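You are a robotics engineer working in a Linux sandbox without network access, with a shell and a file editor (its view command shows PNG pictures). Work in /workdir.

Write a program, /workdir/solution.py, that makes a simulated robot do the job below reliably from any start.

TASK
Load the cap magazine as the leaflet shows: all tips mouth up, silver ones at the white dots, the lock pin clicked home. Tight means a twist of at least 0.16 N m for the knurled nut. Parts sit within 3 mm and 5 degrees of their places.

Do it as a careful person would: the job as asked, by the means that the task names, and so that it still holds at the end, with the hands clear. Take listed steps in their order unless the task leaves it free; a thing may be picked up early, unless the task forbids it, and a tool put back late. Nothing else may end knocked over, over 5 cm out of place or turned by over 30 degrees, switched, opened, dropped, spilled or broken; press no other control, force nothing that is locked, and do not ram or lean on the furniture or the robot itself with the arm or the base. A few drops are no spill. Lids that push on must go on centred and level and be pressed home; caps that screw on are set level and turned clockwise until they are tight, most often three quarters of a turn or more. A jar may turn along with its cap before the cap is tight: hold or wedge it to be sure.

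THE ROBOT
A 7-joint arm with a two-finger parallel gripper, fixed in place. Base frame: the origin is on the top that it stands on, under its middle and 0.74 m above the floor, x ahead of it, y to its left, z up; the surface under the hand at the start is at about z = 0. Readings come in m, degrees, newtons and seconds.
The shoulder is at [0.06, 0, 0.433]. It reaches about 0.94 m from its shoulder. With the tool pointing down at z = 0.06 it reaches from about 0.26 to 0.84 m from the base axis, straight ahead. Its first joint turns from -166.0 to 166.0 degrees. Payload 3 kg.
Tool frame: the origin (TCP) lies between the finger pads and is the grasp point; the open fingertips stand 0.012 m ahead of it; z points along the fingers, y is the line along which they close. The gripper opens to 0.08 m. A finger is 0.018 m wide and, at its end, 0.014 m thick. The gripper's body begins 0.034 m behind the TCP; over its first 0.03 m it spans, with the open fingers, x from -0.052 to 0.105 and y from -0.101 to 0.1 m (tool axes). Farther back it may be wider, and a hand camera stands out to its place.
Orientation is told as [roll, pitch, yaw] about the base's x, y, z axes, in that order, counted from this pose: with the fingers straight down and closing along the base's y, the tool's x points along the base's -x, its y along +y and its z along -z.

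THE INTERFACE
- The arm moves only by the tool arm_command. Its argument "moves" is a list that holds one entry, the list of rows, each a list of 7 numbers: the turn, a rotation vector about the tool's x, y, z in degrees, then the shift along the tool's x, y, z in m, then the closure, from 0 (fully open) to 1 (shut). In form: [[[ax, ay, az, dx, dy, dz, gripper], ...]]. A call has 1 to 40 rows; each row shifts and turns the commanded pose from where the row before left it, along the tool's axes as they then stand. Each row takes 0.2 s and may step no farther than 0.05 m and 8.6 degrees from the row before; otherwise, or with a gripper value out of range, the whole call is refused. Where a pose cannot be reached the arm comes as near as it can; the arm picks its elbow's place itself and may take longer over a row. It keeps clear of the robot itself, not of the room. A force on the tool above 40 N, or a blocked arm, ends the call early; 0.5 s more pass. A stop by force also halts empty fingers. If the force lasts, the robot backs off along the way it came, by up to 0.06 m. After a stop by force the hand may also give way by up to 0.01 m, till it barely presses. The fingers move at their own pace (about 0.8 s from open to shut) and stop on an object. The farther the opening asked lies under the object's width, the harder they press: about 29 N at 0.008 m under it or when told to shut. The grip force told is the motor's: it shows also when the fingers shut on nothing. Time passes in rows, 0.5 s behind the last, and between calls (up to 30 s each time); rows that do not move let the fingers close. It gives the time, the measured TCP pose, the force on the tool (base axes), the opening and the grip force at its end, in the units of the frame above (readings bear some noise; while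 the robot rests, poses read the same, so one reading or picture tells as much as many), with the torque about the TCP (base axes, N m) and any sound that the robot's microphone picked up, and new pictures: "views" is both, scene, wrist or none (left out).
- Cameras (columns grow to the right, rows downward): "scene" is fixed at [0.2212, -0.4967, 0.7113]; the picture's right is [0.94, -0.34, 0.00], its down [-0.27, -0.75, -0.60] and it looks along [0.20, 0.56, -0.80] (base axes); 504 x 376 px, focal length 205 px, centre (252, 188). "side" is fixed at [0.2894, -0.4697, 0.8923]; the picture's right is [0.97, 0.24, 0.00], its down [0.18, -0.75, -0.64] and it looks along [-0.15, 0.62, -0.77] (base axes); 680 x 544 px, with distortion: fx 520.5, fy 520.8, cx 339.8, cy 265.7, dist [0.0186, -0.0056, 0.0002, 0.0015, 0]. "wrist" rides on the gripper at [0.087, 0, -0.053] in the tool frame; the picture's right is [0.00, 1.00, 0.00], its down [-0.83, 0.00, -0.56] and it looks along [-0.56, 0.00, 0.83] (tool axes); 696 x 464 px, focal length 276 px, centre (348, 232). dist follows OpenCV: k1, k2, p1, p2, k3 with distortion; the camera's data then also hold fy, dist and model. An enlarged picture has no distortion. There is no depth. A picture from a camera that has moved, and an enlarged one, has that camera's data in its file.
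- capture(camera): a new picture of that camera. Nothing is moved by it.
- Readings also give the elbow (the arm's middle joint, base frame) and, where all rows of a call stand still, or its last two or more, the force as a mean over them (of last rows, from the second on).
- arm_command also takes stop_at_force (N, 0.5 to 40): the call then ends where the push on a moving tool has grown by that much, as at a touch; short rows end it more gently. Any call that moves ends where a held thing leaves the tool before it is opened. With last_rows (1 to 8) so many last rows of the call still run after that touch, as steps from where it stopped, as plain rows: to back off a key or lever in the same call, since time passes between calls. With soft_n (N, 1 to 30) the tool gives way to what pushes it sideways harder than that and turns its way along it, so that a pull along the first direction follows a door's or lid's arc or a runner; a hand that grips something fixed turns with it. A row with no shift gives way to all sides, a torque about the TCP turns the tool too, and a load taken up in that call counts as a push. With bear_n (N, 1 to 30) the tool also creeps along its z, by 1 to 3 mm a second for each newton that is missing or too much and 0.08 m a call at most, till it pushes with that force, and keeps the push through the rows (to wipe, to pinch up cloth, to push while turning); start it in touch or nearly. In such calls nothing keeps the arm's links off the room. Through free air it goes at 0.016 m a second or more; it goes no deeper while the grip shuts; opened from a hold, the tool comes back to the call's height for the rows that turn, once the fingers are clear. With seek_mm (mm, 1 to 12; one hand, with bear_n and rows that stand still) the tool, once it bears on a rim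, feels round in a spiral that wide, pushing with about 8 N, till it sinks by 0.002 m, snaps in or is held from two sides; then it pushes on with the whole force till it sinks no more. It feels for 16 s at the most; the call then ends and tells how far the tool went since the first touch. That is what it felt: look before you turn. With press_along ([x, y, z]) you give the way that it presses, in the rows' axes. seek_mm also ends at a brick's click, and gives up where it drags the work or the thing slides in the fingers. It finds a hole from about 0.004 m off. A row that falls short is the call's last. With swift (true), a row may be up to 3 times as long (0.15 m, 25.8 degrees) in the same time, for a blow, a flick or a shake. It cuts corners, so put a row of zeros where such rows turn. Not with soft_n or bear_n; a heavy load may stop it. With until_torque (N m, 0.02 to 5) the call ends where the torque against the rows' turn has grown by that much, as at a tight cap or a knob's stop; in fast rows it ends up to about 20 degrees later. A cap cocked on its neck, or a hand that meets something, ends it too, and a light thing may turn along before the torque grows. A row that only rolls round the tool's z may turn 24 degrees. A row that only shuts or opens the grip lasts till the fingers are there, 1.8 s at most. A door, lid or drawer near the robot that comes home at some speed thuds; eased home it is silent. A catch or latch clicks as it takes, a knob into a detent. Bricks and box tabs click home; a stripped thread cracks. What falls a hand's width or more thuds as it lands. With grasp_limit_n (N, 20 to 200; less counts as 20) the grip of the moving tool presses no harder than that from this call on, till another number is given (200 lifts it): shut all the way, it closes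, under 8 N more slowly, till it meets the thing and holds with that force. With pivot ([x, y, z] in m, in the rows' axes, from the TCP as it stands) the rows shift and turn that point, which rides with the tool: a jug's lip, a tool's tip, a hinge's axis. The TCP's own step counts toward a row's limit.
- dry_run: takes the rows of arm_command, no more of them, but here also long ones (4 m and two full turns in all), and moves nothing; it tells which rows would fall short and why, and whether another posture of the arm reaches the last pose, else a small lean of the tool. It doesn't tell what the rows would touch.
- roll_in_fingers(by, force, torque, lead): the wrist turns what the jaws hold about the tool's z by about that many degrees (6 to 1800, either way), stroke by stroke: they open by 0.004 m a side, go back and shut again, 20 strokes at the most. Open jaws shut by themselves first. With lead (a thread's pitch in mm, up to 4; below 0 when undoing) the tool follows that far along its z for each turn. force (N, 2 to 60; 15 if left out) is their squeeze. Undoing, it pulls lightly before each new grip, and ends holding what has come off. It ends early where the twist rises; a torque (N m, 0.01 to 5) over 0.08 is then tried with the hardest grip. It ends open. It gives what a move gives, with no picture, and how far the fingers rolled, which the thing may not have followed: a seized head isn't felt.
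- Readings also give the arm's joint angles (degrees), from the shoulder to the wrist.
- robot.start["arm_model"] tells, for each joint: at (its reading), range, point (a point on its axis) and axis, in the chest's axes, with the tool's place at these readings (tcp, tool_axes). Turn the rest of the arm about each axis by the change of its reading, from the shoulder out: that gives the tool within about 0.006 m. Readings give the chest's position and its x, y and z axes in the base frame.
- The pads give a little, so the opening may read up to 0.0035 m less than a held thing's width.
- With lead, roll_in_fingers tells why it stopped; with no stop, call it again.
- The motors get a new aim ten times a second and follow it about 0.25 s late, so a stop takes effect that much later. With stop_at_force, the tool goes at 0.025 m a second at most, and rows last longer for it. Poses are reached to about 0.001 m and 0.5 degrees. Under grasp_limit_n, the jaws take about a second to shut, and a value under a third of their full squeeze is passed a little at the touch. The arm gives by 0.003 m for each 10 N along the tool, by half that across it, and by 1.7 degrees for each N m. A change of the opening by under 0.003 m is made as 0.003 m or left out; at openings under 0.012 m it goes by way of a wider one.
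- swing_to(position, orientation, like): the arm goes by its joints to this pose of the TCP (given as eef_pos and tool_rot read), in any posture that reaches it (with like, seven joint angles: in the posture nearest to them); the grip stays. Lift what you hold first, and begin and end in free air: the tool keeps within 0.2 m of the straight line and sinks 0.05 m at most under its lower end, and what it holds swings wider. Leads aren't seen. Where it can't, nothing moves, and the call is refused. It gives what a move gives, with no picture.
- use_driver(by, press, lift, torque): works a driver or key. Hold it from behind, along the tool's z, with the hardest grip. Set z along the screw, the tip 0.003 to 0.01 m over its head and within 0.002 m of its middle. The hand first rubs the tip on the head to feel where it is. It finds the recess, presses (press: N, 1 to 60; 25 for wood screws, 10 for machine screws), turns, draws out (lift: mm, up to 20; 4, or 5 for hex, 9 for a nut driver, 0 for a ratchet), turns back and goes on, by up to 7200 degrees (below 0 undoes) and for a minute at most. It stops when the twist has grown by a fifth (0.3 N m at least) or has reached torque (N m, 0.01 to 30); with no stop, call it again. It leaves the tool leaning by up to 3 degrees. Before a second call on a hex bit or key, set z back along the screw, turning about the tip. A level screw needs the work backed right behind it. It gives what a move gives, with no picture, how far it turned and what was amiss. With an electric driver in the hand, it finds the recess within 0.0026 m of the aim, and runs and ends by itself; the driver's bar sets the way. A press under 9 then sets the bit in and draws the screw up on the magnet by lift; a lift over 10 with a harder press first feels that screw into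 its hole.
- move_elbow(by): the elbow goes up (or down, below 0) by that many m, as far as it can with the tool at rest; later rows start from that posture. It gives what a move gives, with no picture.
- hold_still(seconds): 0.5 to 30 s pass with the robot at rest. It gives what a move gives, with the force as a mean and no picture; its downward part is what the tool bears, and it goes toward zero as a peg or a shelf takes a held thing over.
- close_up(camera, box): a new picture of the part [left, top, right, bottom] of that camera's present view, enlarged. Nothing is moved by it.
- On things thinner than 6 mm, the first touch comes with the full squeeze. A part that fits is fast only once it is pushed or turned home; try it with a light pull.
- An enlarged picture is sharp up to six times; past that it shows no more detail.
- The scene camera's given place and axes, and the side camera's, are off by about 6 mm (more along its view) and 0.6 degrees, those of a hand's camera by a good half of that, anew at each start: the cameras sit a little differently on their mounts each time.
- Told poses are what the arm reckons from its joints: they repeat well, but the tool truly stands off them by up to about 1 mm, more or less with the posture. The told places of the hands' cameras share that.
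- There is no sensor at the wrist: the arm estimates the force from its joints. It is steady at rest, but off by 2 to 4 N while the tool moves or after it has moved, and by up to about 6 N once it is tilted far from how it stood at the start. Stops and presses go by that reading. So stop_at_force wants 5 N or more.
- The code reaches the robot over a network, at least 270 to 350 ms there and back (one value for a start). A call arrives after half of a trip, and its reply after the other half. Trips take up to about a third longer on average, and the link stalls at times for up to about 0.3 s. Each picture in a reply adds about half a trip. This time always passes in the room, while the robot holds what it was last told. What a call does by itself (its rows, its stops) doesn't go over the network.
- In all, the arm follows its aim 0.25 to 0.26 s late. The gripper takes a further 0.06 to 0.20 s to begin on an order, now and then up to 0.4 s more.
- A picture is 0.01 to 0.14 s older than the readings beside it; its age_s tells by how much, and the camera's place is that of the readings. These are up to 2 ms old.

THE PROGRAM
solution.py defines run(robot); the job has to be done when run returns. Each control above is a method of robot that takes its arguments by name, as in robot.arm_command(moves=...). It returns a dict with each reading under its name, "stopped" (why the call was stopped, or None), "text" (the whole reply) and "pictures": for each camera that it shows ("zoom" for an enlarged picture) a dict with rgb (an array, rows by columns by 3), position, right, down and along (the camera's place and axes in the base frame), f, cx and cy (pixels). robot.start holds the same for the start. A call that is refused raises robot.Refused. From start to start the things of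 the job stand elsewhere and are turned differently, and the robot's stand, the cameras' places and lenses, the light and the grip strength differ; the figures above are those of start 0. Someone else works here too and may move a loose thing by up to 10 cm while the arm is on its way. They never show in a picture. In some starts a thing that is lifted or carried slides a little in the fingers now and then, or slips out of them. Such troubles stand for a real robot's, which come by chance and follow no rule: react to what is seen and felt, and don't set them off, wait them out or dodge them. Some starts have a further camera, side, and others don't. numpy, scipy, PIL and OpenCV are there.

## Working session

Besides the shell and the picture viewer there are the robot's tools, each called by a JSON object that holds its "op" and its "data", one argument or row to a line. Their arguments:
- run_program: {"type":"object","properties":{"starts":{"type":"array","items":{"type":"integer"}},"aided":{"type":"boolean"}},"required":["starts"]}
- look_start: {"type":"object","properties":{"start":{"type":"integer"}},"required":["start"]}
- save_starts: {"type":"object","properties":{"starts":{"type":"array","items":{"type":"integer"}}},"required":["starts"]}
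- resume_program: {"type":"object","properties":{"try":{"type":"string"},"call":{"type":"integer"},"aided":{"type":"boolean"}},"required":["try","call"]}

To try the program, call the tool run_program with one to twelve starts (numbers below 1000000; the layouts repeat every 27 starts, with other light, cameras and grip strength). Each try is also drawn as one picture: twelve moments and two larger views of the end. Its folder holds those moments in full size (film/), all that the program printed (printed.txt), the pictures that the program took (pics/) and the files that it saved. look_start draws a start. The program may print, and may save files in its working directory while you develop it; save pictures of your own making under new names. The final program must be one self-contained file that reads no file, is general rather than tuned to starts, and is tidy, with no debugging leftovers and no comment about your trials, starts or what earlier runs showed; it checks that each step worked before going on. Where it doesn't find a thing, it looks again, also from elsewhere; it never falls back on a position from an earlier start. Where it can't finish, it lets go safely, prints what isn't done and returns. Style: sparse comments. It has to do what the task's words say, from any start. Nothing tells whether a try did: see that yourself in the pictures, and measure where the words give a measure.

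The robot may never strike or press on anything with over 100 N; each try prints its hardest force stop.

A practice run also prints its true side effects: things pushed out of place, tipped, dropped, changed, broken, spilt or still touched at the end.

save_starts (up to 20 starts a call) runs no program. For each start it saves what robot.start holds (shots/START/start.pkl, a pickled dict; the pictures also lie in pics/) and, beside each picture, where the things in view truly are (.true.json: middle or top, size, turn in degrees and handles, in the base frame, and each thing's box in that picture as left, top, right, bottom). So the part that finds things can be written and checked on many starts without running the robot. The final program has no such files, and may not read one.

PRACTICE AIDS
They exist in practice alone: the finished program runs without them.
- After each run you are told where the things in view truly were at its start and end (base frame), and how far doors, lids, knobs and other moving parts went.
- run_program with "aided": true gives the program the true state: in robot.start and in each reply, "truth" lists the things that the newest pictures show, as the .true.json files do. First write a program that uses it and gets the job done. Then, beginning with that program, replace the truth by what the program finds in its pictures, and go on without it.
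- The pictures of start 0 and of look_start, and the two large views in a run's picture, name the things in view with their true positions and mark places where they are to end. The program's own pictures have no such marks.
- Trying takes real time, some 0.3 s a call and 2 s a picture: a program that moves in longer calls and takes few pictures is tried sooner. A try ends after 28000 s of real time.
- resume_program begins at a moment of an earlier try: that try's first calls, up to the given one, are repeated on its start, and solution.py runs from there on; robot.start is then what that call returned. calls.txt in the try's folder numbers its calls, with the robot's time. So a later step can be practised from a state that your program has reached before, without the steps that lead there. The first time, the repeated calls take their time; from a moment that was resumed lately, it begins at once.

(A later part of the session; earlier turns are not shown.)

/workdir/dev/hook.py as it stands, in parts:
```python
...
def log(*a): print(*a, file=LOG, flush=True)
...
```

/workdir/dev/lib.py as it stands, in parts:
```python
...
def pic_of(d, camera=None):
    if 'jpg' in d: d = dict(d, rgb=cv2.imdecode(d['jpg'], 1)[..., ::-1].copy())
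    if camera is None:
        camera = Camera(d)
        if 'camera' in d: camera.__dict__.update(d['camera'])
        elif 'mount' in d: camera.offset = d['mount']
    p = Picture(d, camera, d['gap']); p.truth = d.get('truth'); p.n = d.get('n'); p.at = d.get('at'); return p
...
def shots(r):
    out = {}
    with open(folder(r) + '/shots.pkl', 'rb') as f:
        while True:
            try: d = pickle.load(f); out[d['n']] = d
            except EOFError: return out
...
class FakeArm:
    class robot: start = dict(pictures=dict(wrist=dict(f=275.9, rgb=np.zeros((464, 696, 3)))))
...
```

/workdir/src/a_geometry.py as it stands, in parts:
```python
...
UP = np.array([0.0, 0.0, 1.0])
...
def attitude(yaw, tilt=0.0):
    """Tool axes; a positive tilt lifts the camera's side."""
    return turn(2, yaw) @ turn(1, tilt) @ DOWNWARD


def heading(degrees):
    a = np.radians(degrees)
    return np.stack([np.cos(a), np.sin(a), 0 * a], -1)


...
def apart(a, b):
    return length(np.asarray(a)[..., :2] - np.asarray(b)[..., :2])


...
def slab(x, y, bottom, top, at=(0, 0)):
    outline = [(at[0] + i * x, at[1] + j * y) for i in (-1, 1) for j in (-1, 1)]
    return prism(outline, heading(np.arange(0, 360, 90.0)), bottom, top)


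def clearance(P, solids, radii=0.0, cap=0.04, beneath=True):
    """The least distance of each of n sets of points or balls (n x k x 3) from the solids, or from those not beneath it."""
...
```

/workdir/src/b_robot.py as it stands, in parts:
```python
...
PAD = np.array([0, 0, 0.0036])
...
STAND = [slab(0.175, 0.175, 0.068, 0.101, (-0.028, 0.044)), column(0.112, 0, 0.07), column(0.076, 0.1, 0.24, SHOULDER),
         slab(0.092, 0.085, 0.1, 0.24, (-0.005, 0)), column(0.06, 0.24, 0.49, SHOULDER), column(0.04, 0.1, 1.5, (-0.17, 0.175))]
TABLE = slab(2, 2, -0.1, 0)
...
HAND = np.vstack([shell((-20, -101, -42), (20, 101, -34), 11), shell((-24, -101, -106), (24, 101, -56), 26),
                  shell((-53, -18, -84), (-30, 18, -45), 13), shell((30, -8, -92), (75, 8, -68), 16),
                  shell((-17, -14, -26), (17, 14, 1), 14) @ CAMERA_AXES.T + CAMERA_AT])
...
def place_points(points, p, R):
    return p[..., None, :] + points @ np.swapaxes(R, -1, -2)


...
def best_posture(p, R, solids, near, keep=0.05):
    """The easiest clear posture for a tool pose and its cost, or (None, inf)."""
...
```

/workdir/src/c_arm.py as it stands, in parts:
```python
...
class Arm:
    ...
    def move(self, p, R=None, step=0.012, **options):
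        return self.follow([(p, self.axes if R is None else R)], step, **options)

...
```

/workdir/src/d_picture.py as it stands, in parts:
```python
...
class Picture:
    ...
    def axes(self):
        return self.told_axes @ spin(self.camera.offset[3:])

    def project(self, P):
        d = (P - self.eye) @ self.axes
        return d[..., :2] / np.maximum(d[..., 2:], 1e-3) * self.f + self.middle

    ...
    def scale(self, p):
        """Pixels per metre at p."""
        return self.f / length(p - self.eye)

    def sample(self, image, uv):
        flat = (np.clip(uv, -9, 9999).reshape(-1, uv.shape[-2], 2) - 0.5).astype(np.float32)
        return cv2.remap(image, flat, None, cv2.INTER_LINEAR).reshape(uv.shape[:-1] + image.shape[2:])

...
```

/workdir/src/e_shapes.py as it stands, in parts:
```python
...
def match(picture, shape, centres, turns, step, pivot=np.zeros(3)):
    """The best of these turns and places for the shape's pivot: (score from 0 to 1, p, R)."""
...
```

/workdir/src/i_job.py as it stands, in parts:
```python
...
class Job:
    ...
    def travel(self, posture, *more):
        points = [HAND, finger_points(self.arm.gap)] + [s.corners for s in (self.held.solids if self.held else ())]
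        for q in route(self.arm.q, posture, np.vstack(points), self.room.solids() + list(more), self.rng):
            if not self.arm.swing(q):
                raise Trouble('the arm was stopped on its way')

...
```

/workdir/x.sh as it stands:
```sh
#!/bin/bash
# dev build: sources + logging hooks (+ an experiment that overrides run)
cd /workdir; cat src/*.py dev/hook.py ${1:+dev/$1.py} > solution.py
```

```bash
cd /workdir && f() { awk -v a="$2" -v b="$3" '{ if (match($0,/\[[0-9]+\]/)) n=substr($0,RSTART+1,RLENGTH-2)+0; if (n>=a && n<=b) print }' runs/$1/log.txt | cut -c1-200; }; declare -f f > dev/f.sh; f 027_start23 88 118; f 027_start5 87 94; f 027_start5 154 186; f 027_start15 140 146;  f 027_start15 173 205
```

```text
install[88] t114.7 real64 silver tip[545.2, 290.0, 26.0]
take[88] t114.7 real65 silver tip[771.7, 270.0, 0.0] 
  come[89] to [771.7, 270.0, 27.1] yaw20 tilt0 cost17 way [0.0, 0.0, 50.0] q [20. 65.  0. 63. -1. 51.  1.]
  fit[93] silver tip up q0.77 [771.5, 270.5, 0.0] yaw0.0 tint [-0.39  0.35 -0.01] | silver tip d0.7 yaw15.0 tilt0 z0.0
  hold[100] silver tip moved [-0.2, -0.1, 0.4] turned [-0.   0.8  0. ] now [-0.4, -0.1, 14.5] q0.78/0.78 gap 14.8
  come[100] to [544.6, 289.8, 54.6] yaw20 tilt-1 cost13 way [0.0, 0.0, 50.0] q [ 32.  32.  -1. 123.   1.  25.  10.]
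  hold[105] silver tip moved [0.0, 0.0, -0.1] turned [ 0.  -0.3  0. ] now [-0.4, -0.0, 14.4] q0.88/0.87 gap 14.8
sink[112] t150.3 real79 [544.9, 289.8, 54.6]   0.003
  -> True
let_go[113] t152.7 real80 silver tip[545.2, 290.0, 26.0] 
  fit[116] wheel up q0.84 [500.5, 275.5, 26.0] yaw-0.1 tint [-0.81  0.46 -0.03] | pocket wheel d0.7 yaw0.0 tilt0 z0.026
seated[116] t155.4 real81 silver tip[545.2, 290.0, 26.0]
  fit[117] tip up q0.80 [545.0, 289.9, 26.0] yaw0.0 tint [-0.57  0.39 -0.06] | silver tip d0.1 yaw14.0 tilt0 z0.026
  -> NOT SEEN
  TROUBLE in install[118]: the silver tip is not seen in its place
survey[118] real82
install[87] t123.5 real69 silver tip[289.2, 254.6, 26.0]
take[87] t123.5 real70 silver tip[421.4, -3.4, 0.0] 
  come[88] to [421.4, -3.4, 27.1] yaw80 tilt0 cost13 way [0.0, 0.0, 50.0] q [ -1.  21.   0. 159.  -1.   0. -80.]
  fit[93] silver tip up q0.00 [427.4, -9.4, 0.0] yaw0.0 tint [0.05 0.01 0.  ] | silver tip d70.8 yaw74.0 tilt0 z0.0
  TROUBLE in take[94]: the silver tip is no longer where it was
  TROUBLE in install[94]: the silver tip is no longer where it was
survey[94] real75
install[154] t219.6 real120 silver tip[312.2, 327.2, 26.0]
take[154] t219.6 real121 silver tip[321.6, -16.5, 0.0] 
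  come[155] to [321.6, -16.5, 27.1] yaw-190 tilt0 cost26 way [0.0, 0.0, 50.0] q [  -4.   24.  -13.  152. -132.   -7.  -53.]
  posture is [ -20.1   33.8    2.5  147.8 -135.4    2.2  -52.7]
  fit[160] silver tip up q0.88 [320.7, -16.3, 0.0] yaw0.0 tint [-0.21  0.41 -0.01] | silver tip d1.3 yaw-92.0 tilt0 z0.0
  hold[167] silver tip moved [0.9, 0.0, -0.8] turned [ 0.   0.1 -0. ] now [0.8, 0.0, 13.7] q0.86/0.74 gap 14.4
  come[167] to [312.6, 327.8, 54.5] yaw60 tilt-0 cost17 way [0.0, 0.0, 50.0] q [ 53.  17.  -0. 152.   0.  10.  -8.]
  hold[173] silver tip moved [-2.5, -0.1, 2.3] turned [-0.  2.  0.] now [-1.7, -0.1, 15.9] q0.77/0.82 gap 14.4
sink[180] t260.9 real137 [311.2, 324.9, 54.9]   0.003
  -> True
let_go[181] t263.4 real139 silver tip[312.2, 327.2, 26.0] 
  fit[184] wheel up q0.76 [274.0, 298.7, 26.0] yaw-89.8 tint [-1.05  0.49 -0.07] | pocket wheel d1.6 yaw-90.0 tilt0 z0.026
seated[184] t266.1 real140 silver tip[312.2, 327.2, 26.0]
  fit[185] tip up q0.85 [312.0, 327.1, 26.0] yaw0.0 tint [-0.5   0.35 -0.04] | silver tip d1.3 yaw160.0 tilt0 z0.026
  -> NOT SEEN
  TROUBLE in install[186]: the silver tip is not seen in its place
survey[186] real141
install[140] t208.1 real109 silver tip[289.1, 344.9, 26.0]
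take[140] t208.1 real111 silver tip[373.9, 11.5, 0.0] 
  come[141] to [373.9, 11.5, 27.1] yaw-200 tilt0 cost16 way [0.0, 0.0, 50.0] q [   2.   19.    0.  166.    0.   -6. -158.]
  fit[145] silver tip up q0.02 [375.8, 6.5, 0.0] yaw0.0 tint [ 0.03 -0.    0.  ] | lock pin d55.6 yaw144.0 tilt90 z0.0
  TROUBLE in take[146]: the silver tip is no longer where it was
  TROUBLE in install[146]: the silver tip is no longer where it was
survey[146] real114
  fit[173] tip up q0.57 [179.4, -61.5, 4.0] yaw0.0 tint [-0.9   0.4  -0.03] | coated tip block d26.4 yaw-102.0 tilt0 z0.0
  fit[173] tip up q0.91 [187.3, -24.2, 4.0] yaw0.0 tint [ 0.12  0.43 -0.03] | silver tip d0.4 yaw-102.0 tilt0 z0.004
  fit[173] tip up q0.52 [217.4, -69.7, 4.0] yaw0.0 tint [-0.74  0.41 -0.03] | coated tip block d26.6 yaw-102.0 tilt0 z0.0
  fit[173] tip up q0.58 [225.7, -31.0, 4.0] yaw0.0 tint [-0.74  0.41 -0.03] | coated tip block d29.2 yaw-102.0 tilt0 z0.0
  missing [] loose 14 offset [ 2.62 -1.31  0.57  0.37 -0.19 -0.2 ] at [86.9, -0.2, -53.5]
install[173] t251.3 real133 silver tip[289.1, 344.9, 26.0]
take[173] t251.3 real134 silver tip[187.3, -24.2, 4.0] 
  come[174] to [188.8, -24.2, 30.8] yaw-180 tilt-24 cost76 way [0.0, 0.0, 50.0] q [-29.  36.  32. 157. 134. -24.  49.]
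  REFUSED swing_to it found no way there; nothing moved
  swing split 1
  swing split 1
  REFUSED swing_to it found no way there; nothing moved
  swing split 0
  swing split 0
  REFUSED swing_to it found no way there; nothing moved
  fit[181] silver tip up q0.64 [186.9, -25.0, 4.0] yaw0.0 tint [-0.45  0.42 -0.04] | silver tip d1.0 yaw-102.0 tilt0 z0.004
  hold[188] silver tip moved [0.7, 0.0, -0.5] turned [0.  2.2 0. ] now [2.2, 0.0, 13.4] q0.90/0.85 gap 14.4
  come[188] to [287.7, 348.5, 56.1] yaw-70 tilt-26 cost29 way [0.0, 0.0, 50.0] q [  45.   23.   16.  138.  -38.   45. -197.]
  REFUSED swing_to it found no way there; nothing moved
  swing split 1
  swing split 1
  hold[197] silver tip moved [0.1, -0.1, 0.1] turned [0.  0.7 0. ] now [2.3, -0.1, 13.5] q0.70/0.61 gap 14.4
sink[199] t298.5 real152 [287.8, 348.6, 56.1]   0.003
  -> True
let_go[200] t300.9 real154 silver tip[289.1, 344.9, 26.0] 
  fit[203] wheel up q0.64 [274.9, 300.1, 26.0] yaw-90.1 tint [-0.71  0.45 -0.04] | pocket wheel d0.2 yaw-90.0 tilt0 z0.026
seated[203] t303.6 real155 silver tip[289.1, 344.9, 26.0]
  fit[204] tip up q0.85 [289.7, 344.5, 26.0] yaw0.0 tint [-0.45  0.33 -0.06] | silver tip d0.6 yaw8.0 tilt3 z0.026
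  -> NOT SEEN
  TROUBLE in install[205]: the silver tip is not seen in its place
survey[205] real156
```

```bash
cd /workdir && cat > tmp/t2.py <<'E'
exec(open('/workdir/dev/lib.py').read())
import re
rows=[]
for d in sys.argv[1:]:
  for fo in sorted(glob.glob('/workdir/runs/'+d+'*')):
    S=shots(fo.split('/')[-1]); cache={}
    for l in open(fo+'/log.txt'):
        m=re.match(r'  fit\[(\d+)\] (tip|silver tip) up q([\d.]+) \[([-\d.]+), ([-\d.]+), ([-\d.]+)\]',l)
        if not m: continue
        n=int(m[1]); q=float(m[3]); p=np.array([float(m[i]) for i in (4,5,6)])/1000
        if q<0.4 or n not in S or not S[n].get('truth'): continue
        if n not in cache: cache={n:pic_of(S[n])}
        pic=cache[n]
        t=min(pic.truth,key=lambda t:apart(np.array(t['centre']),p) if t['name'].endswith(' tip') else 9)
        lab=t['name'] if apart(np.array(t['centre']),p)<0.004 and t['name'].endswith(' tip') else 'none'
        rim=lambda r: np.median(pic.sample(pic.colours,pic.project(p+0.0228*UP+r*heading(np.arange(0,360,10)))[None])[0],0)
        a,b,c=rim(0.0071),rim(0.0048),rim(0.0095)
        rows.append((m[2]+('@26' if p[2]>0.02 else ''),lab,q,*a,a[0]-b[0],a[0]-c[0],pic.scale(p)/1000))
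import collections
g=collections.defaultdict(list)
for r in rows: g[r[:2]].append(r[2:])
print('q, rim bright, warm, green, rim-in, rim-out, px/mm')
for k in sorted(g):
    a=np.array(g[k]); print(k,len(a)); print(np.percentile(a,(0,5,50,95,100),0).round(2))
E
python3 tmp/t2.py 025 026 027
```

```text
q, rim bright, warm, green, rim-in, rim-out, px/mm
('silver tip', 'copper tip') 52
[[ 0.67 -0.28  0.44 -0.07 -0.32 -0.1   2.71]
 [ 0.7  -0.27  0.46 -0.07 -0.2  -0.08  2.73]
 [ 0.83  0.08  1.11 -0.01  0.51  0.36  3.36]
 [ 0.9   0.51  1.42  0.04  1.42  0.59  3.5 ]
 [ 0.94  0.52  1.43  0.06  1.48  0.6   3.6 ]]
('silver tip', 'none') 2
[[ 0.72  0.21  0.4  -0.03  0.42  0.24  2.77]
 [ 0.72  0.21  0.4  -0.03  0.42  0.25  2.78]
 [ 0.72  0.24  0.4  -0.03  0.44  0.28  2.84]
 [ 0.73  0.27  0.4  -0.03  0.45  0.32  2.91]
 [ 0.73  0.27  0.4  -0.03  0.45  0.32  2.92]]
('silver tip', 'silver tip') 43
[[ 0.64  0.06  0.38 -0.04  0.22  0.01  2.74]
 [ 0.71  0.15  0.41 -0.04  0.25  0.21  2.76]
 [ 0.79  0.44  0.45 -0.02  0.46  0.52  3.03]
 [ 0.87  0.56  0.53 -0.    0.83  0.91  6.86]
 [ 0.89  0.9   0.53 -0.    1.04  1.21  7.03]]
('tip', 'copper tip') 56
[[ 0.69 -0.49  0.5  -0.11 -0.48  0.05  2.56]
 [ 0.74 -0.29  0.51 -0.08 -0.34  0.35  2.6 ]
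 [ 0.88  0.31  0.94  0.    0.67  0.74  2.93]
 [ 0.94  0.55  1.39  0.06  1.35  1.03  3.03]
 [ 0.94  0.58  1.45  0.07  1.44  1.07  3.09]]
('tip', 'none') 221
[[ 0.4  -1.47  0.35 -0.06 -0.36 -1.11  2.35]
 [ 0.46 -1.35  0.36 -0.05 -0.23 -0.98  2.59]
 [ 0.59 -1.14  0.39 -0.04 -0.12 -0.78  2.93]
 [ 0.68 -0.83  0.42 -0.03 -0.03 -0.5   3.07]
 [ 0.79 -0.72  0.45 -0.02  0.19 -0.34  3.1 ]]
('tip', 'silver tip') 19
[[ 0.51  0.    0.29 -0.04 -0.09  0.63  2.36]
 [ 0.8   0.2   0.39 -0.03 -0.06  0.75  2.58]
 [ 0.89  0.44  0.43 -0.02  0.26  0.97  2.92]
 [ 0.96  0.58  0.46 -0.01  0.67  1.04  3.09]
 [ 0.97  0.59  0.46 -0.01  0.67  1.08  3.09]]
('tip@26', 'copper tip') 12
[[ 0.83 -0.71  0.7  -0.05  0.07  0.06  6.69]
 [ 0.84 -0.69  0.93 -0.05  0.1   0.07  6.7 ]
 [ 0.86 -0.28  1.44 -0.04  0.27  0.56  6.81]
 [ 0.89  0.28  1.47 -0.02  1.13  0.92  6.86]
 [ 0.9   0.47  1.48 -0.01  1.22  0.96  6.87]]
('tip@26', 'silver tip') 14
[[ 0.77  0.12  0.36 -0.06  0.19  0.77  6.82]
 [ 0.77  0.15  0.39 -0.06  0.19  0.77  6.83]
 [ 0.81  0.33  0.44 -0.03  0.39  0.93  6.85]
 [ 0.85  0.61  0.5  -0.    1.05  1.03  6.92]
 [ 0.85  0.62  0.51  0.    1.1   1.06  6.97]]
```

```bash
cd /workdir && . dev/f.sh; f 027_start5 242 260 | grep -v TROUBLE; f 027_start15 264 326 | grep -v "^  fit.*q0.[0-4]"; f 027_start23 172 198
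```

```text
  fit[242] tip up q0.51 [238.8, -45.2, 4.0] yaw0.0 tint [-0.81  0.41 -0.04] | coated tip block d32.9 yaw-90.0 tilt0 z0.0
  fit[242] tip up q0.30 [238.7, -4.5, 4.0] yaw0.0 tint [-0.92  0.41 -0.04] | coated tip block d26.3 yaw-90.0 tilt0 z0.0
  fit[242] tip up q0.27 [278.7, -43.6, 4.0] yaw0.0 tint [-0.86  0.41 -0.04] | coated tip block d30.1 yaw-90.0 tilt0 z0.0
  fit[242] tip up q0.27 [278.2, -4.4, 4.0] yaw0.0 tint [-0.92  0.41 -0.04] | coated tip block d23.9 yaw-90.0 tilt0 z0.0
  missing ['silver tip'] loose 14 offset [ 2.43  3.28  1.62  0.2  -0.33 -0.08] at [86.7, -0.2, -53.4]
install[242] t340.4 real177 silver tip[312.4, 327.0, 26.0]
take[242] t340.4 real178 silver tip[174.1, -11.4, 0.0] 
  come[243] to [176.7, -11.8, 26.0] yaw-10 tilt46 cost120 way [60.0, 0.0, 50.0] q [ -9.  21.   2. 160.   3.  45.   1.]
  dry run refuses
install[245] t346.1 real179 silver tip[312.4, 327.0, 26.0]
take[245] t346.1 real180 silver tip[174.1, -11.4, 0.0] 
  come[245] to [176.7, -11.8, 26.0] yaw-10 tilt46 cost176 way [60.0, 0.0, 50.0] q [ -9.  21.   2. 160.   3.  45.   1.]
  dry run refuses
install[247] t348.0 real180 silver tip[312.4, 327.0, 26.0]
take[247] t348.0 real181 silver tip[174.1, -11.4, 0.0] 
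  come[247] to [176.7, -11.8, 26.0] yaw-10 tilt46 cost236 way [60.0, 0.0, 50.0] q [ -9.  21.   2. 160.   3.  45.   1.]
  dry run refuses
install[249] t349.9 real181 silver tip[312.4, 327.0, 26.0]
take[249] t349.9 real182 silver tip[174.1, -11.4, 0.0] 
  come[249] to [176.7, -11.8, 26.0] yaw-10 tilt46 cost296 way [60.0, 0.0, 50.0] q [ -9.  21.   2. 160.   3.  45.   1.]
  dry run refuses
install[251] t351.7 real182 silver tip[312.4, 327.0, 26.0]
take[251] t351.7 real183 silver tip[174.1, -11.4, 0.0] 
  come[251] to [176.7, -11.8, 26.0] yaw-10 tilt46 cost356 way [60.0, 0.0, 50.0] q [ -9.  21.   2. 160.   3.  45.   1.]
  dry run refuses
END real 184
  missing ['silver tip'] loose 13 offset [ 2.62 -1.31  0.57  0.37 -0.19 -0.2 ] at [86.9, -0.2, -53.5]
install[264] t382.8 real193 silver tip[289.4, 344.7, 26.0]
take[264] t382.8 real194 silver tip[338.3, 53.8, 8.0] 
  come[265] to [325.5, 69.1, 15.1] yaw-50 tilt-15 cost55 way [0.0, 0.0, 50.0] q [  17.   21.   -8.  157. -118.   12. -182.]
  fit[270] silver tip lying q0.73 [337.0, 53.1, 8.0] yaw130.1 tint [-0.21  0.4  -0.04] | silver tip d1.7 yaw40.0 tilt90 z-0.003
  hold[277] silver tip moved [-1.0, 0.1, 0.4] turned [ 0.  -0.1  0. ] now [-5.8, 0.1, 8.4] q0.79/0.82 gap 14.4
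  come[277] to [288.4, 351.3, 53.4] yaw-260 tilt75 cost39 way [0.0, 0.0, 50.0] q [ 72.  50.  -1. 101. -28. 100. -14.]
  hold[284] silver tip moved [1.3, 0.1, -0.5] turned [ 0.  -0.1 -0. ] now [-4.5, 0.2, 7.9] q0.67/0.66 gap 14.4
sink[286] t421.0 real208 [288.5, 351.1, 53.3]   0.003
  [287] t423.1 [288.9, 352.0, 68.3] F [1.4, 0.1, 3.4] gap 14.4 stopped in row 6: FORCE; 
  [288] t424.5 [288.6, 352.1, 67.9] F [0.2, 2.6, 5.5] gap 14.4 stopped in row 2: FORCE; 
  [289] t441.9 [288.7, 351.8, 65.1] F [0.9, 0.2, 11.2] gap 14.8 the tool went since the first touch: [-0.0003, -0.0003, -0.0025]
  [290] t443.1 [288.4, 351.4, 65.2] F [-0.6, 0.8, 6.6] gap 14.8 stopped in row 2: FORCE; 
  -> False
  TROUBLE in install[291]: the silver tip does not go in
install[291] t445.5 real229 silver tip[289.4, 344.7, 26.0]
  come[291] to [288.5, 351.1, 53.3] yaw-260 tilt75 cost29 way [0.0, 0.0, 50.0] q [ 72.  50.  -1. 101. -28. 100. -14.]
  hold[296] silver tip moved [0.1, -0.1, -0.9] turned [-0.  -1.7  0. ] now [-4.4, 0.1, 7.0] q0.79/0.80 gap 14.8
sink[298] t454.3 real233 [288.5, 350.5, 53.1]   0.003
  [299] t456.5 [288.3, 350.6, 65.1] F [-1.2, 1.2, 4.9] gap 14.8 stopped in row 7: FORCE; 
  [300] t457.8 [288.6, 350.9, 65.0] F [-1.6, 0.9, 5.1] gap 14.8 stopped in row 2: FORCE; 
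  [301] t475.2 [289.4, 352.4, 64.6] F [-0.5, 1.2, 10.0] gap 14.8 the tool went since the first touch: [0.0006, 0.0008, -0.0003]
  [302] t476.5 [289.1, 353.1, 64.5] F [-0.4, 0.7, 6.1] gap 14.8 stopped in row 2: FORCE; 
  -> False
  TROUBLE in install[303]: the silver tip does not go in
install[303] t478.9 real254 silver tip[289.4, 344.7, 26.0]
  come[303] to [288.5, 350.5, 53.1] yaw-260 tilt77 cost31 way [0.0, 0.0, 50.0] q [ 72.  51.  -1. 100. -28. 102. -14.]
  hold[308] silver tip moved [-2.4, -0.1, 6.2] turned [-0.  24.1  0. ] now [-6.8, 0.0, 13.2] q0.72/0.80 gap 14.8
  TROUBLE in install[309]: the silver tip has slid in the fingers
install[309] t487.4 real258 silver tip[289.4, 344.7, 26.0]
  come[309] to [287.3, 350.7, 55.1] yaw-250 tilt53 cost14 way [0.0, 0.0, 50.0] q [ 72.  34.  -2. 122. -32.  72. -17.]
  hold[314] silver tip moved [0.3, 0.0, 0.4] turned [0. 3. 0.] now [-6.5, 0.0, 13.6] q0.71/0.76 gap 14.8
sink[316] t496.9 real263 [287.3, 350.6, 55.2]   0.003
  [317] t499.1 [287.9, 350.6, 65.7] F [1.4, 0.5, 1.2] gap 14.8 stopped in row 7: FORCE; 
  [318] t500.5 [287.6, 352.0, 65.2] F [1.2, -0.3, 5.9] gap 14.8 stopped in row 2: FORCE; 
  [319] t501.8 [287.7, 351.4, 65.2] F [-0.7, 0.7, 5.5] gap 14.8 stopped in row 2: FORCE; 
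  [320] t515.8 [283.8, 356.6, 56.2] F [-2.2, 0.3, 3.6] gap 14.4 the tool went since the first touch: [-0.004, 0.0047, -0.0088] | stopped in row 3: it sank and bears again, or is held from two sides; t
  -> True
let_go[321] t516.8 real280 silver tip[289.4, 344.7, 26.0] 
  fit[324] wheel up q0.85 [274.8, 299.8, 26.0] yaw-99.0 tint [-0.56  0.45 -0.05] | pocket wheel d0.3 yaw-99.0 tilt0 z0.026
seated[324] t519.5 real283 silver tip[289.4, 344.7, 26.0]
  -> NOT SEEN
  TROUBLE in install[326]: the silver tip is not seen in its place
survey[326] real284
  fit[172] tip up q0.31 [148.5, 325.0, 4.0] yaw0.0 tint [-1.33  0.37 -0.03] | copper tip d41.9 yaw16.0 tilt0 z0.004
  fit[172] tip up q0.84 [141.0, 365.4, 4.0] yaw0.0 tint [-0.51  2.56 -0.05] | copper tip d1.2 yaw16.0 tilt0 z0.004
  fit[172] tip up q0.84 [130.1, 403.6, 4.0] yaw0.0 tint [-0.62  2.66 -0.05] | copper tip d1.2 yaw16.0 tilt0 z0.004
  fit[172] tip up q0.22 [187.7, 336.6, 4.0] yaw0.0 tint [-1.47  0.36 -0.03] | copper tip block d44.8 yaw16.0 tilt0 z0.0
  fit[172] tip up q0.13 [178.4, 375.4, 4.0] yaw0.0 tint [-1.44  0.36 -0.03] | copper tip block d19.9 yaw16.0 tilt0 z0.0
  fit[172] tip up q0.89 [168.6, 414.6, 4.0] yaw0.0 tint [-0.81  2.76 -0.06] | copper tip d0.7 yaw16.0 tilt0 z0.004
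  missing ['silver tip'] loose 15 offset [-0.48  7.54 -2.4   0.25 -0.1  -0.09] at [89.4, 0.1, -51.6]
install[172] t216.6 real116 silver tip[545.2, 290.0, 26.0]
take[172] t216.6 real118 silver tip[844.9, 235.4, 0.0] 
  come[173] to [843.5, 234.9, 26.8] yaw20 tilt-24 cost61 way [0.0, 0.0, 50.0] q [16. 68.  1. 67.  1. 21. -5.]
  fit[178] silver tip up q0.87 [844.4, 236.2, 0.0] yaw0.0 tint [-0.55 -0.09 -0.  ] | silver tip d0.4 yaw-82.0 tilt0 z0.0
  hold[185] silver tip moved [-0.2, -0.1, 0.1] turned [-0.   3.2 -0. ] now [4.0, -0.1, 13.2] q0.88/0.90 gap 14.8
  come[185] to [547.7, 290.3, 56.1] yaw-170 tilt-27 cost18 way [0.0, 0.0, 50.0] q [  27.   42.    1.   99.    8.   65. -167.]
  hold[191] silver tip moved [0.2, -0.0, -0.0] turned [0.  0.2 0. ] now [4.2, -0.2, 13.2] q0.75/0.74 gap 14.8
sink[193] t252.1 real131 [547.6, 290.3, 56.1]   0.003
  [194] t254.0 [548.0, 290.6, 75.7] F [1.8, -1.8, 4.0] gap 14.8 stopped in row 5: FORCE; 
  [195] t255.3 [548.5, 291.2, 75.6] F [1.6, -2.3, 4.3] gap 14.8 stopped in row 3: FORCE; 
  [196] t272.4 [549.1, 291.0, 75.5] F [-1.1, -2.1, 7.9] gap 14.8 the tool went since the first touch: [0.0008, 0.0003, -0.0002]
  [197] t273.7 [549.3, 290.3, 75.7] F [0.8, -0.6, 2.9] gap 14.8 stopped in row 2: FORCE; 
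  -> False
  TROUBLE in install[198]: the silver tip does not go in
install[198] t276.0 real151 silver tip[545.2, 290.0, 26.0]
  come[198] to [547.6, 290.3, 56.1] yaw-170 tilt-27 cost11 way [0.0, 0.0, 50.0] q [  27.   42.    1.   99.    8.   65. -167.]
```

```bash
cd /workdir && cat > tmp/t3.py <<'E'
exec(open('/workdir/dev/lib.py').read())
for r,n in (('027_start5',93),('027_start15',145),('027_start15',173)):
    S=shots(r)
    for m in [k for k in S if k>=n][:14]:
        T=[(t['centre'],t['tilt']) for t in S[m]['truth'] or [] if t['name']=='silver tip']
        if T: print(r,m,T)
E
python3 tmp/t3.py | awk '!s[$1 $3 $4 $5 $6 $7 $8 $9 $10]++' | cut -c1-220
cat > dev/s2.py <<'E'
def run(robot):
    job=Job(robot); arm=job.arm; arm.closure=1-0.03/0.08
    arm.move(np.array([0.35,0,0.3]),step=0.04)
    tip=np.array([0.174,-0.0105,0.0235])
    first=True
    for yaw in (0,-20,20,-45,45,90,-90,135,-135,160,180,-160):
        row=''
        for tilt in (-40,-33,-24,-12,0,24,35,46,51,56):
            R=attitude(yaw,tilt); p=tip-R@PAD
            v=Rotation.from_matrix(arm.axes.T@R).as_rotvec()
            t=robot.dry_run(moves=[[[*np.degrees(v).tolist(),*(arm.axes.T@(p-arm.aim)).tolist(),arm.closure]]])['text']
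            if (yaw,tilt) in ((0,46),(180,-33),(0,56)): log(yaw,tilt,t)
            S=STAND+[TABLE]
            hr=clearance(place_points(HAND,p[None],R[None]),S)[0]; q,c=best_posture(p,R,S,arm.q)
            row+=f" {'Y' if 'would fall short' not in t else 'P' if 'another posture' in t and 'no other' not in t else '-'}{hr*1000:4.0f}{'q' if q is not None else ' '}"
            log('T',yaw,tilt,t.replace('\n',' ')[:300])
        log('ROW',f'{yaw:5d}',row)
E
./x.sh s2
```

```text
027_start5 93 [([0.174, -0.01, 0.012], 0), ([0.322, -0.016, 0.012], 0), ([0.364, -0.041, 0.012], 0), ([0.403, 0.061, 0.008], 90)]
027_start15 145 [([0.332, 0.06, 0.009], 80), ([0.187, -0.024, 0.016], 0), ([0.313, 0.328, 0.038], 0), ([0.29, 0.256, 0.038], 0)]
027_start15 152 [([0.33, 0.062, 0.008], 90), ([0.187, -0.024, 0.016], 0), ([0.313, 0.328, 0.038], 0), ([0.29, 0.256, 0.038], 0)]
027_start15 188 [([0.33, 0.062, 0.008], 90), ([0.187, -0.025, 0.095], 1), ([0.313, 0.328, 0.038], 0), ([0.29, 0.256, 0.038], 0)]
027_start15 197 [([0.33, 0.062, 0.008], 90), ([0.289, 0.344, 0.077], 2), ([0.313, 0.328, 0.038], 0), ([0.29, 0.256, 0.038], 0)]
027_start15 203 [([0.33, 0.062, 0.008], 90), ([0.29, 0.344, 0.038], 3), ([0.313, 0.328, 0.038], 0), ([0.289, 0.256, 0.038], 0)]
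```

{"op": "run_program", "data": {
  "starts": [5],
  "aided": true
}}

```text
start 5: the program ran to its end; ended at 46 s after 121 calls; force stops 0; side effects: none; picture: runs/028_start5/film.png
truly, at the start (base frame, m): pocket wheel middle [0.29, 0.481, 0.013], turned -147.0 degrees; copper tip middle [0.14, 0.566, 0.012], turned 143.0 degrees; copper tip middle [0.074, 0.606, 0.012], turned -144.0 degrees; copper tip middle [0.26, 0.6, 0.016], turned -90.0 degrees; copper tip middle [0.424, 0.534, 0.012], turned 68.0 degrees; copper tip middle [0.428, 0.603, 0.012], turned 46.0 degrees; copper tip middle [0.491, 0.576, 0.012], turned -66.0 degrees; silver tip middle [0.174, -0.01, 0.012], turned 104.0 degrees; silver tip middle [0.322, -0.016, 0.012], turned -92.0 degrees; silver tip middle [0.364, -0.041, 0.012], turned 74.0 degrees; silver tip middle [0.421, -0.003, 0.012], turned 74.0 degrees; drum cover middle [0.237, 0.105, 0.009], turned -160.0 degrees; knurled nut middle [0.383, 0.314, 0.008], turned -29.0 degrees; lock pin middle [0.361, 0.069, 0.008], turned 82.0 degrees; copper tip block middle [0.26, 0.62, 0.008], turned -90.0 degrees
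truly, at the end (base frame, m): pocket wheel middle [0.29, 0.481, 0.013], turned -147.0 degrees; copper tip middle [0.14, 0.566, 0.012], turned 143.0 degrees; copper tip middle [0.074, 0.606, 0.012], turned -144.0 degrees; copper tip middle [0.26, 0.6, 0.016], turned -90.0 degrees; copper tip middle [0.424, 0.534, 0.012], turned 68.0 degrees; copper tip middle [0.428, 0.603, 0.012], turned 46.0 degrees; copper tip middle [0.491, 0.576, 0.012], turned -66.0 degrees; silver tip middle [0.174, -0.01, 0.012], turned 104.0 degrees; silver tip middle [0.322, -0.016, 0.012], turned -92.0 degrees; silver tip middle [0.364, -0.041, 0.012], turned 74.0 degrees; silver tip middle [0.421, -0.003, 0.012], turned 74.0 degrees; drum cover middle [0.237, 0.105, 0.009], turned -160.0 degrees; knurled nut middle [0.383, 0.314, 0.008], turned -29.0 degrees; lock pin middle [0.361, 0.069, 0.008], turned 82.0 degrees; pin block middle [0.36, 0.13, 0.011], turned -90.0 degrees; coated tip block middle [0.26, -0.02, 0.008], turned -90.0 degrees
```

```bash
cd /workdir && grep ROW runs/028_start5/log.txt; grep -v "^T\|^ROW" runs/028_start5/log.txt | cut -c1-500 | grep -v truth; grep "^T" runs/028_start5/log.txt | cut -d' ' -f4- | sed 's/[-0-9.]\+/N/g' | sort | uniq -c | sort -rn | cut -c1-330 | head
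```

```text
ROW     0  - -32  - -34  - -35  - -20  - -19  - -34q - -14q -   5q -  13q -   7q
ROW   -20  - -32  - -34  - -35  - -20  - -19  - -34q - -17q -   1q -   8q -   7q
ROW    20  - -32  - -34  - -35  - -20  - -19  - -33q - -17q -   1q -   8q -   7q
ROW   -45  - -24  - -28  - -24  - -26  - -15  - -19q - -15  - -14q - -12q -  -9q
ROW    45  - -30  - -28  - -25  - -26  - -26  - -13  - -15  - -14  - -12q -  -9q
ROW    90  - -25  - -26  - -33  - -36  - -33  - -33  - -27  - -33  P -32  P -34 
ROW   -90  - -31  - -28  - -33  - -36  - -33  - -33  - -26  - -28  - -27  - -26 
ROW   135  - -16  - -14  - -13  - -14q - -16  - -24  - -27  - -28  - -30  - -33 
ROW  -135  - -16q - -14  - -13q - -14  - -26  - -25  - -27  - -32  - -33  - -33 
ROW   160  -  -2q -   0q -  -6q - -14q - -16  - -14  - -18  - -29  - -33  - -32 
ROW   180  -  -2q -   9q -  -2q - -14q - -16  - -14  - -17  - -28  - -33  - -32 
ROW  -160  -  -2q -   0q -  -6q - -14q - -16  - -17  - -17  - -26  - -33  - -30 
  [1] t3.5 [212.0, 204.5, 301.0] F [1.0, 1.2, -0.7] gap 30.4 out of reach, approached as far as the arm can: row 7 (row 7: the arm would meet the robot's body; short by 0.019 m and 0.0 degrees)
0 46 would fall short: row 1 (row 1: the arm would meet the robot's body; short by 0.324 m and 46.0 degrees; no clear posture reaches the last pose from here)
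0 56 would fall short: row 1 (row 1: the arm would meet the robot's body; short by 0.325 m and 56.0 degrees; no clear posture reaches the last pose from here)
180 -33 would fall short: row 1 (row 1: the arm would meet the robot's body; short by 0.324 m and 180.0 degrees; no clear posture reaches the last pose from here)
    111 would fall short: row N (row N: the arm would meet the robot's body; short by N m and N degrees; no clear posture reaches the last pose from here)
      6 would fall short: row N (row N: the arm would meet the robot's body; short by N m and N degrees; no clear posture reaches the last pose from here; it does with the tool turned by [N, N, N] degrees about the base axes)
      2 would fall short: row N (row N: the arm would meet the robot's body; short by N m and N degrees; another posture of the arm reaches the last pose)
      1 would fall short: row N (row N: joint N, N at its end (N is at the shoulder); short by N m and N degrees; no clear posture reaches the last pose from here; it does with the tool turned by [N, N, N] degrees about the base axes)
```

```bash
cd /workdir && cat > dev/s2.py <<'E'
def run(robot):
    job=Job(robot); arm=job.arm; arm.closure=1-0.03/0.08; arm.move(arm.aim+0.03*UP)
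    tip=np.array([0.174,-0.0105,0.0235]); S=STAND+[TABLE]; unseen=slab(2,2,0,0.05)
    for y0,t0,yaws,tilts in ((0,46,(0,-15,15),(35,40,46,51,56,61,66,75)),(180,-33,(180,165,195),(-45,-40,-36,-33,-30,-27,-24,-12))):
      job.travel(best_posture(tip+[0.1,0,0.1],attitude(y0,t0),S+[unseen],arm.q)[0],unseen); log(arm.p,arm.q)
      for dx in (0,0.01,0.02):
       for yaw in yaws:
        row=''
        for tilt in tilts:
            R=attitude(yaw,tilt); p=tip-R@PAD+[dx,0,0]
            t=robot.dry_run(moves=[arm.rows([(p+[0.1,0,0.02],R),(p,R)],1)[1]])['text']
            hr=clearance(place_points(HAND,p[None],R[None]),S)[0]; q,c=best_posture(p,R,S,arm.q)
            m=re.findall(r'short by ([\d.]+) m',t)
            row+=f" |{tilt}:{'Y   ' if 'would fall short' not in t else ('P' if 'another posture' in t else '-')+f'{float(m[-1])*1000:3.0f}'}{hr*1000:4.0f}{'q' if q is not None else ' '}"
            log('T',yaw,tilt,t.replace('\n',' ')[:300])
        log('ROW',dx,f'{yaw:5d}',row)
E
./x.sh s2
```

```text
(no output)
```

{"op": "run_program", "data": {
  "starts": [5],
  "aided": true
}}

```text
start 5: the program ran to its end; ended at 62 s after 148 calls; force stops 0; side effects: none; picture: runs/029_start5/film.png
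truly, at the start (base frame, m): pocket wheel middle [0.29, 0.481, 0.013], turned -147.0 degrees; copper tip middle [0.14, 0.566, 0.012], turned 143.0 degrees; copper tip middle [0.074, 0.606, 0.012], turned -144.0 degrees; copper tip middle [0.26, 0.6, 0.016], turned -90.0 degrees; copper tip middle [0.424, 0.534, 0.012], turned 68.0 degrees; copper tip middle [0.428, 0.603, 0.012], turned 46.0 degrees; copper tip middle [0.491, 0.576, 0.012], turned -66.0 degrees; silver tip middle [0.174, -0.01, 0.012], turned 104.0 degrees; silver tip middle [0.322, -0.016, 0.012], turned -92.0 degrees; silver tip middle [0.364, -0.041, 0.012], turned 74.0 degrees; silver tip middle [0.421, -0.003, 0.012], turned 74.0 degrees; drum cover middle [0.237, 0.105, 0.009], turned -160.0 degrees; knurled nut middle [0.383, 0.314, 0.008], turned -29.0 degrees; lock pin middle [0.361, 0.069, 0.008], turned 82.0 degrees; copper tip block middle [0.26, 0.62, 0.008], turned -90.0 degrees
truly, at the end (base frame, m): pocket wheel middle [0.29, 0.481, 0.013], turned -147.0 degrees; copper tip middle [0.14, 0.566, 0.012], turned 143.0 degrees; copper tip middle [0.074, 0.606, 0.012], turned -144.0 degrees; copper tip middle [0.26, 0.6, 0.016], turned -90.0 degrees; copper tip middle [0.424, 0.534, 0.012], turned 68.0 degrees; copper tip middle [0.428, 0.603, 0.012], turned 46.0 degrees; copper tip middle [0.491, 0.576, 0.012], turned -66.0 degrees; silver tip middle [0.174, -0.01, 0.012], turned 104.0 degrees; silver tip middle [0.322, -0.016, 0.012], turned -92.0 degrees; silver tip middle [0.364, -0.041, 0.012], turned 74.0 degrees; silver tip middle [0.421, -0.003, 0.012], turned 74.0 degrees; drum cover middle [0.237, 0.105, 0.009], turned -160.0 degrees; knurled nut middle [0.383, 0.314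, 0.008], turned -29.0 degrees; lock pin middle [0.361, 0.069, 0.008], turned 82.0 degrees; coated tip block middle [0.26, -0.02, 0.008], turned -90.0 degrees; pin block middle [0.36, 0.13, 0.011], turned -90.0 degrees
```

```bash
cd /workdir && grep -v "^T" runs/029_start5/log.txt | cut -c1-200;  grep "^T" runs/029_start5/log.txt | cut -d' ' -f4- | sed 's/[-0-9.]\+/N/g' | sort | uniq -c | sort -rn | cut -c1-330 | head -5
```

```text
[ 0.2736 -0.0107  0.1237] [  3.2  19.1  -4.4 155.3   0.4  51.5  -1.7]
ROW 0     0  |35:- 35 -14q |40:- 24  -6q |46:- 11   5q |51:Y     13q |56:Y      7q |61:Y      1q |66:Y     -5q |75:Y    -15q
ROW 0   -15  |35:- 35 -16q |40:- 24  -8q |46:- 10   3q |51:Y     12q |56:Y      7q |61:Y      1q |66:Y     -5q |75:Y    -15q
ROW 0    15  |35:- 35 -17q |40:- 26  -9q |46:- 13   2q |51:Y     10q |56:Y      7q |61:Y      1q |66:Y     -5q |75:Y    -15q
ROW 0.01     0  |35:- 24  -4q |40:- 14   4q |46:Y     15q |51:Y     13q |56:Y      7q |61:Y      1q |66:Y     -5q |75:Y    -15q
ROW 0.01   -15  |35:- 24  -7q |40:- 14   1q |46:Y     12q |51:Y     13q |56:Y      7q |61:Y      1q |66:Y     -5q |75:Y    -15q
ROW 0.01    15  |35:- 24  -7q |40:- 14   1q |46:Y     12q |51:Y     13q |56:Y      7q |61:Y      1q |66:Y     -5q |75:Y    -15q
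ROW 0.02     0  |35:- 14   6q |40:Y     14q |46:Y     19q |51:Y     13q |56:Y      7q |61:Y      1q |66:Y     -5q |75:Y    -15q
ROW 0.02   -15  |35:- 14   3q |40:Y     11q |46:Y     19q |51:Y     13q |56:Y      7q |61:Y      1q |66:Y     -5q |75:Y    -15q
ROW 0.02    15  |35:- 14   3q |40:-  4  11q |46:Y     19q |51:Y     13q |56:Y      7q |61:Y      1q |66:Y     -5q |75:Y    -15q
[ 0.2736 -0.0107  0.1231] [  -8.2   12.5    5.   164.4   -4.8   35.9 -178.3]
ROW 0   180  |-45:Y    -12q |-40:Y     -2q |-36:Y      5q |-33:Y      9q |-30:Y      5q |-27:Y      2q |-24:-  6  -2q |-12:- 16 -14q
ROW 0   165  |-45:Y    -12q |-40:Y     -2q |-36:Y      5q |-33:Y      4q |-30:Y      1q |-27:Y     -2q |-24:-  6  -5q |-12:- 18 -14q
ROW 0   195  |-45:Y    -12q |-40:Y     -2q |-36:Y      5q |-33:Y      4q |-30:Y      1q |-27:- 10  -2q |-24:- 20  -5q |-12:- 18 -14q
ROW 0.01   180  |-45:Y    -12q |-40:Y     -2q |-36:Y      5q |-33:Y     11q |-30:Y     15q |-27:Y     12q |-24:Y      8q |-12:-  6  -5q
ROW 0.01   165  |-45:Y    -12q |-40:Y     -2q |-36:Y      5q |-33:Y     11q |-30:Y     11q |-27:Y      8q |-24:Y      5q |-12:-  9  -8q
ROW 0.01   195  |-45:Y    -12q |-40:Y     -2q |-36:Y      5q |-33:Y     11q |-30:Y     11q |-27:Y      8q |-24:Y      5q |-12:-  9  -8q
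ROW 0.02   180  |-45:Y    -12q |-40:Y     -2q |-36:Y      5q |-33:Y     11q |-30:Y     16q |-27:Y     22q |-24:Y     18q |-12:Y      5q
ROW 0.02   165  |-45:Y    -12q |-40:Y     -2q |-36:Y      5q |-33:Y     11q |-30:Y     16q |-27:Y     18q |-24:Y     15q |-12:Y      2q
ROW 0.02   195  |-45:Y    -12q |-40:Y     -2q |-36:Y      5q |-33:Y     11q |-30:Y     16q |-27:Y     18q |-24:Y     15q |-12:Y      2q
    115 every row is in reach
     29 would fall short: row N (row N: the arm would meet the robot's body; short by N m and N degrees; no clear posture reaches the last pose from here; it does with the tool turned by [N, N, N] degrees about the base axes)
```

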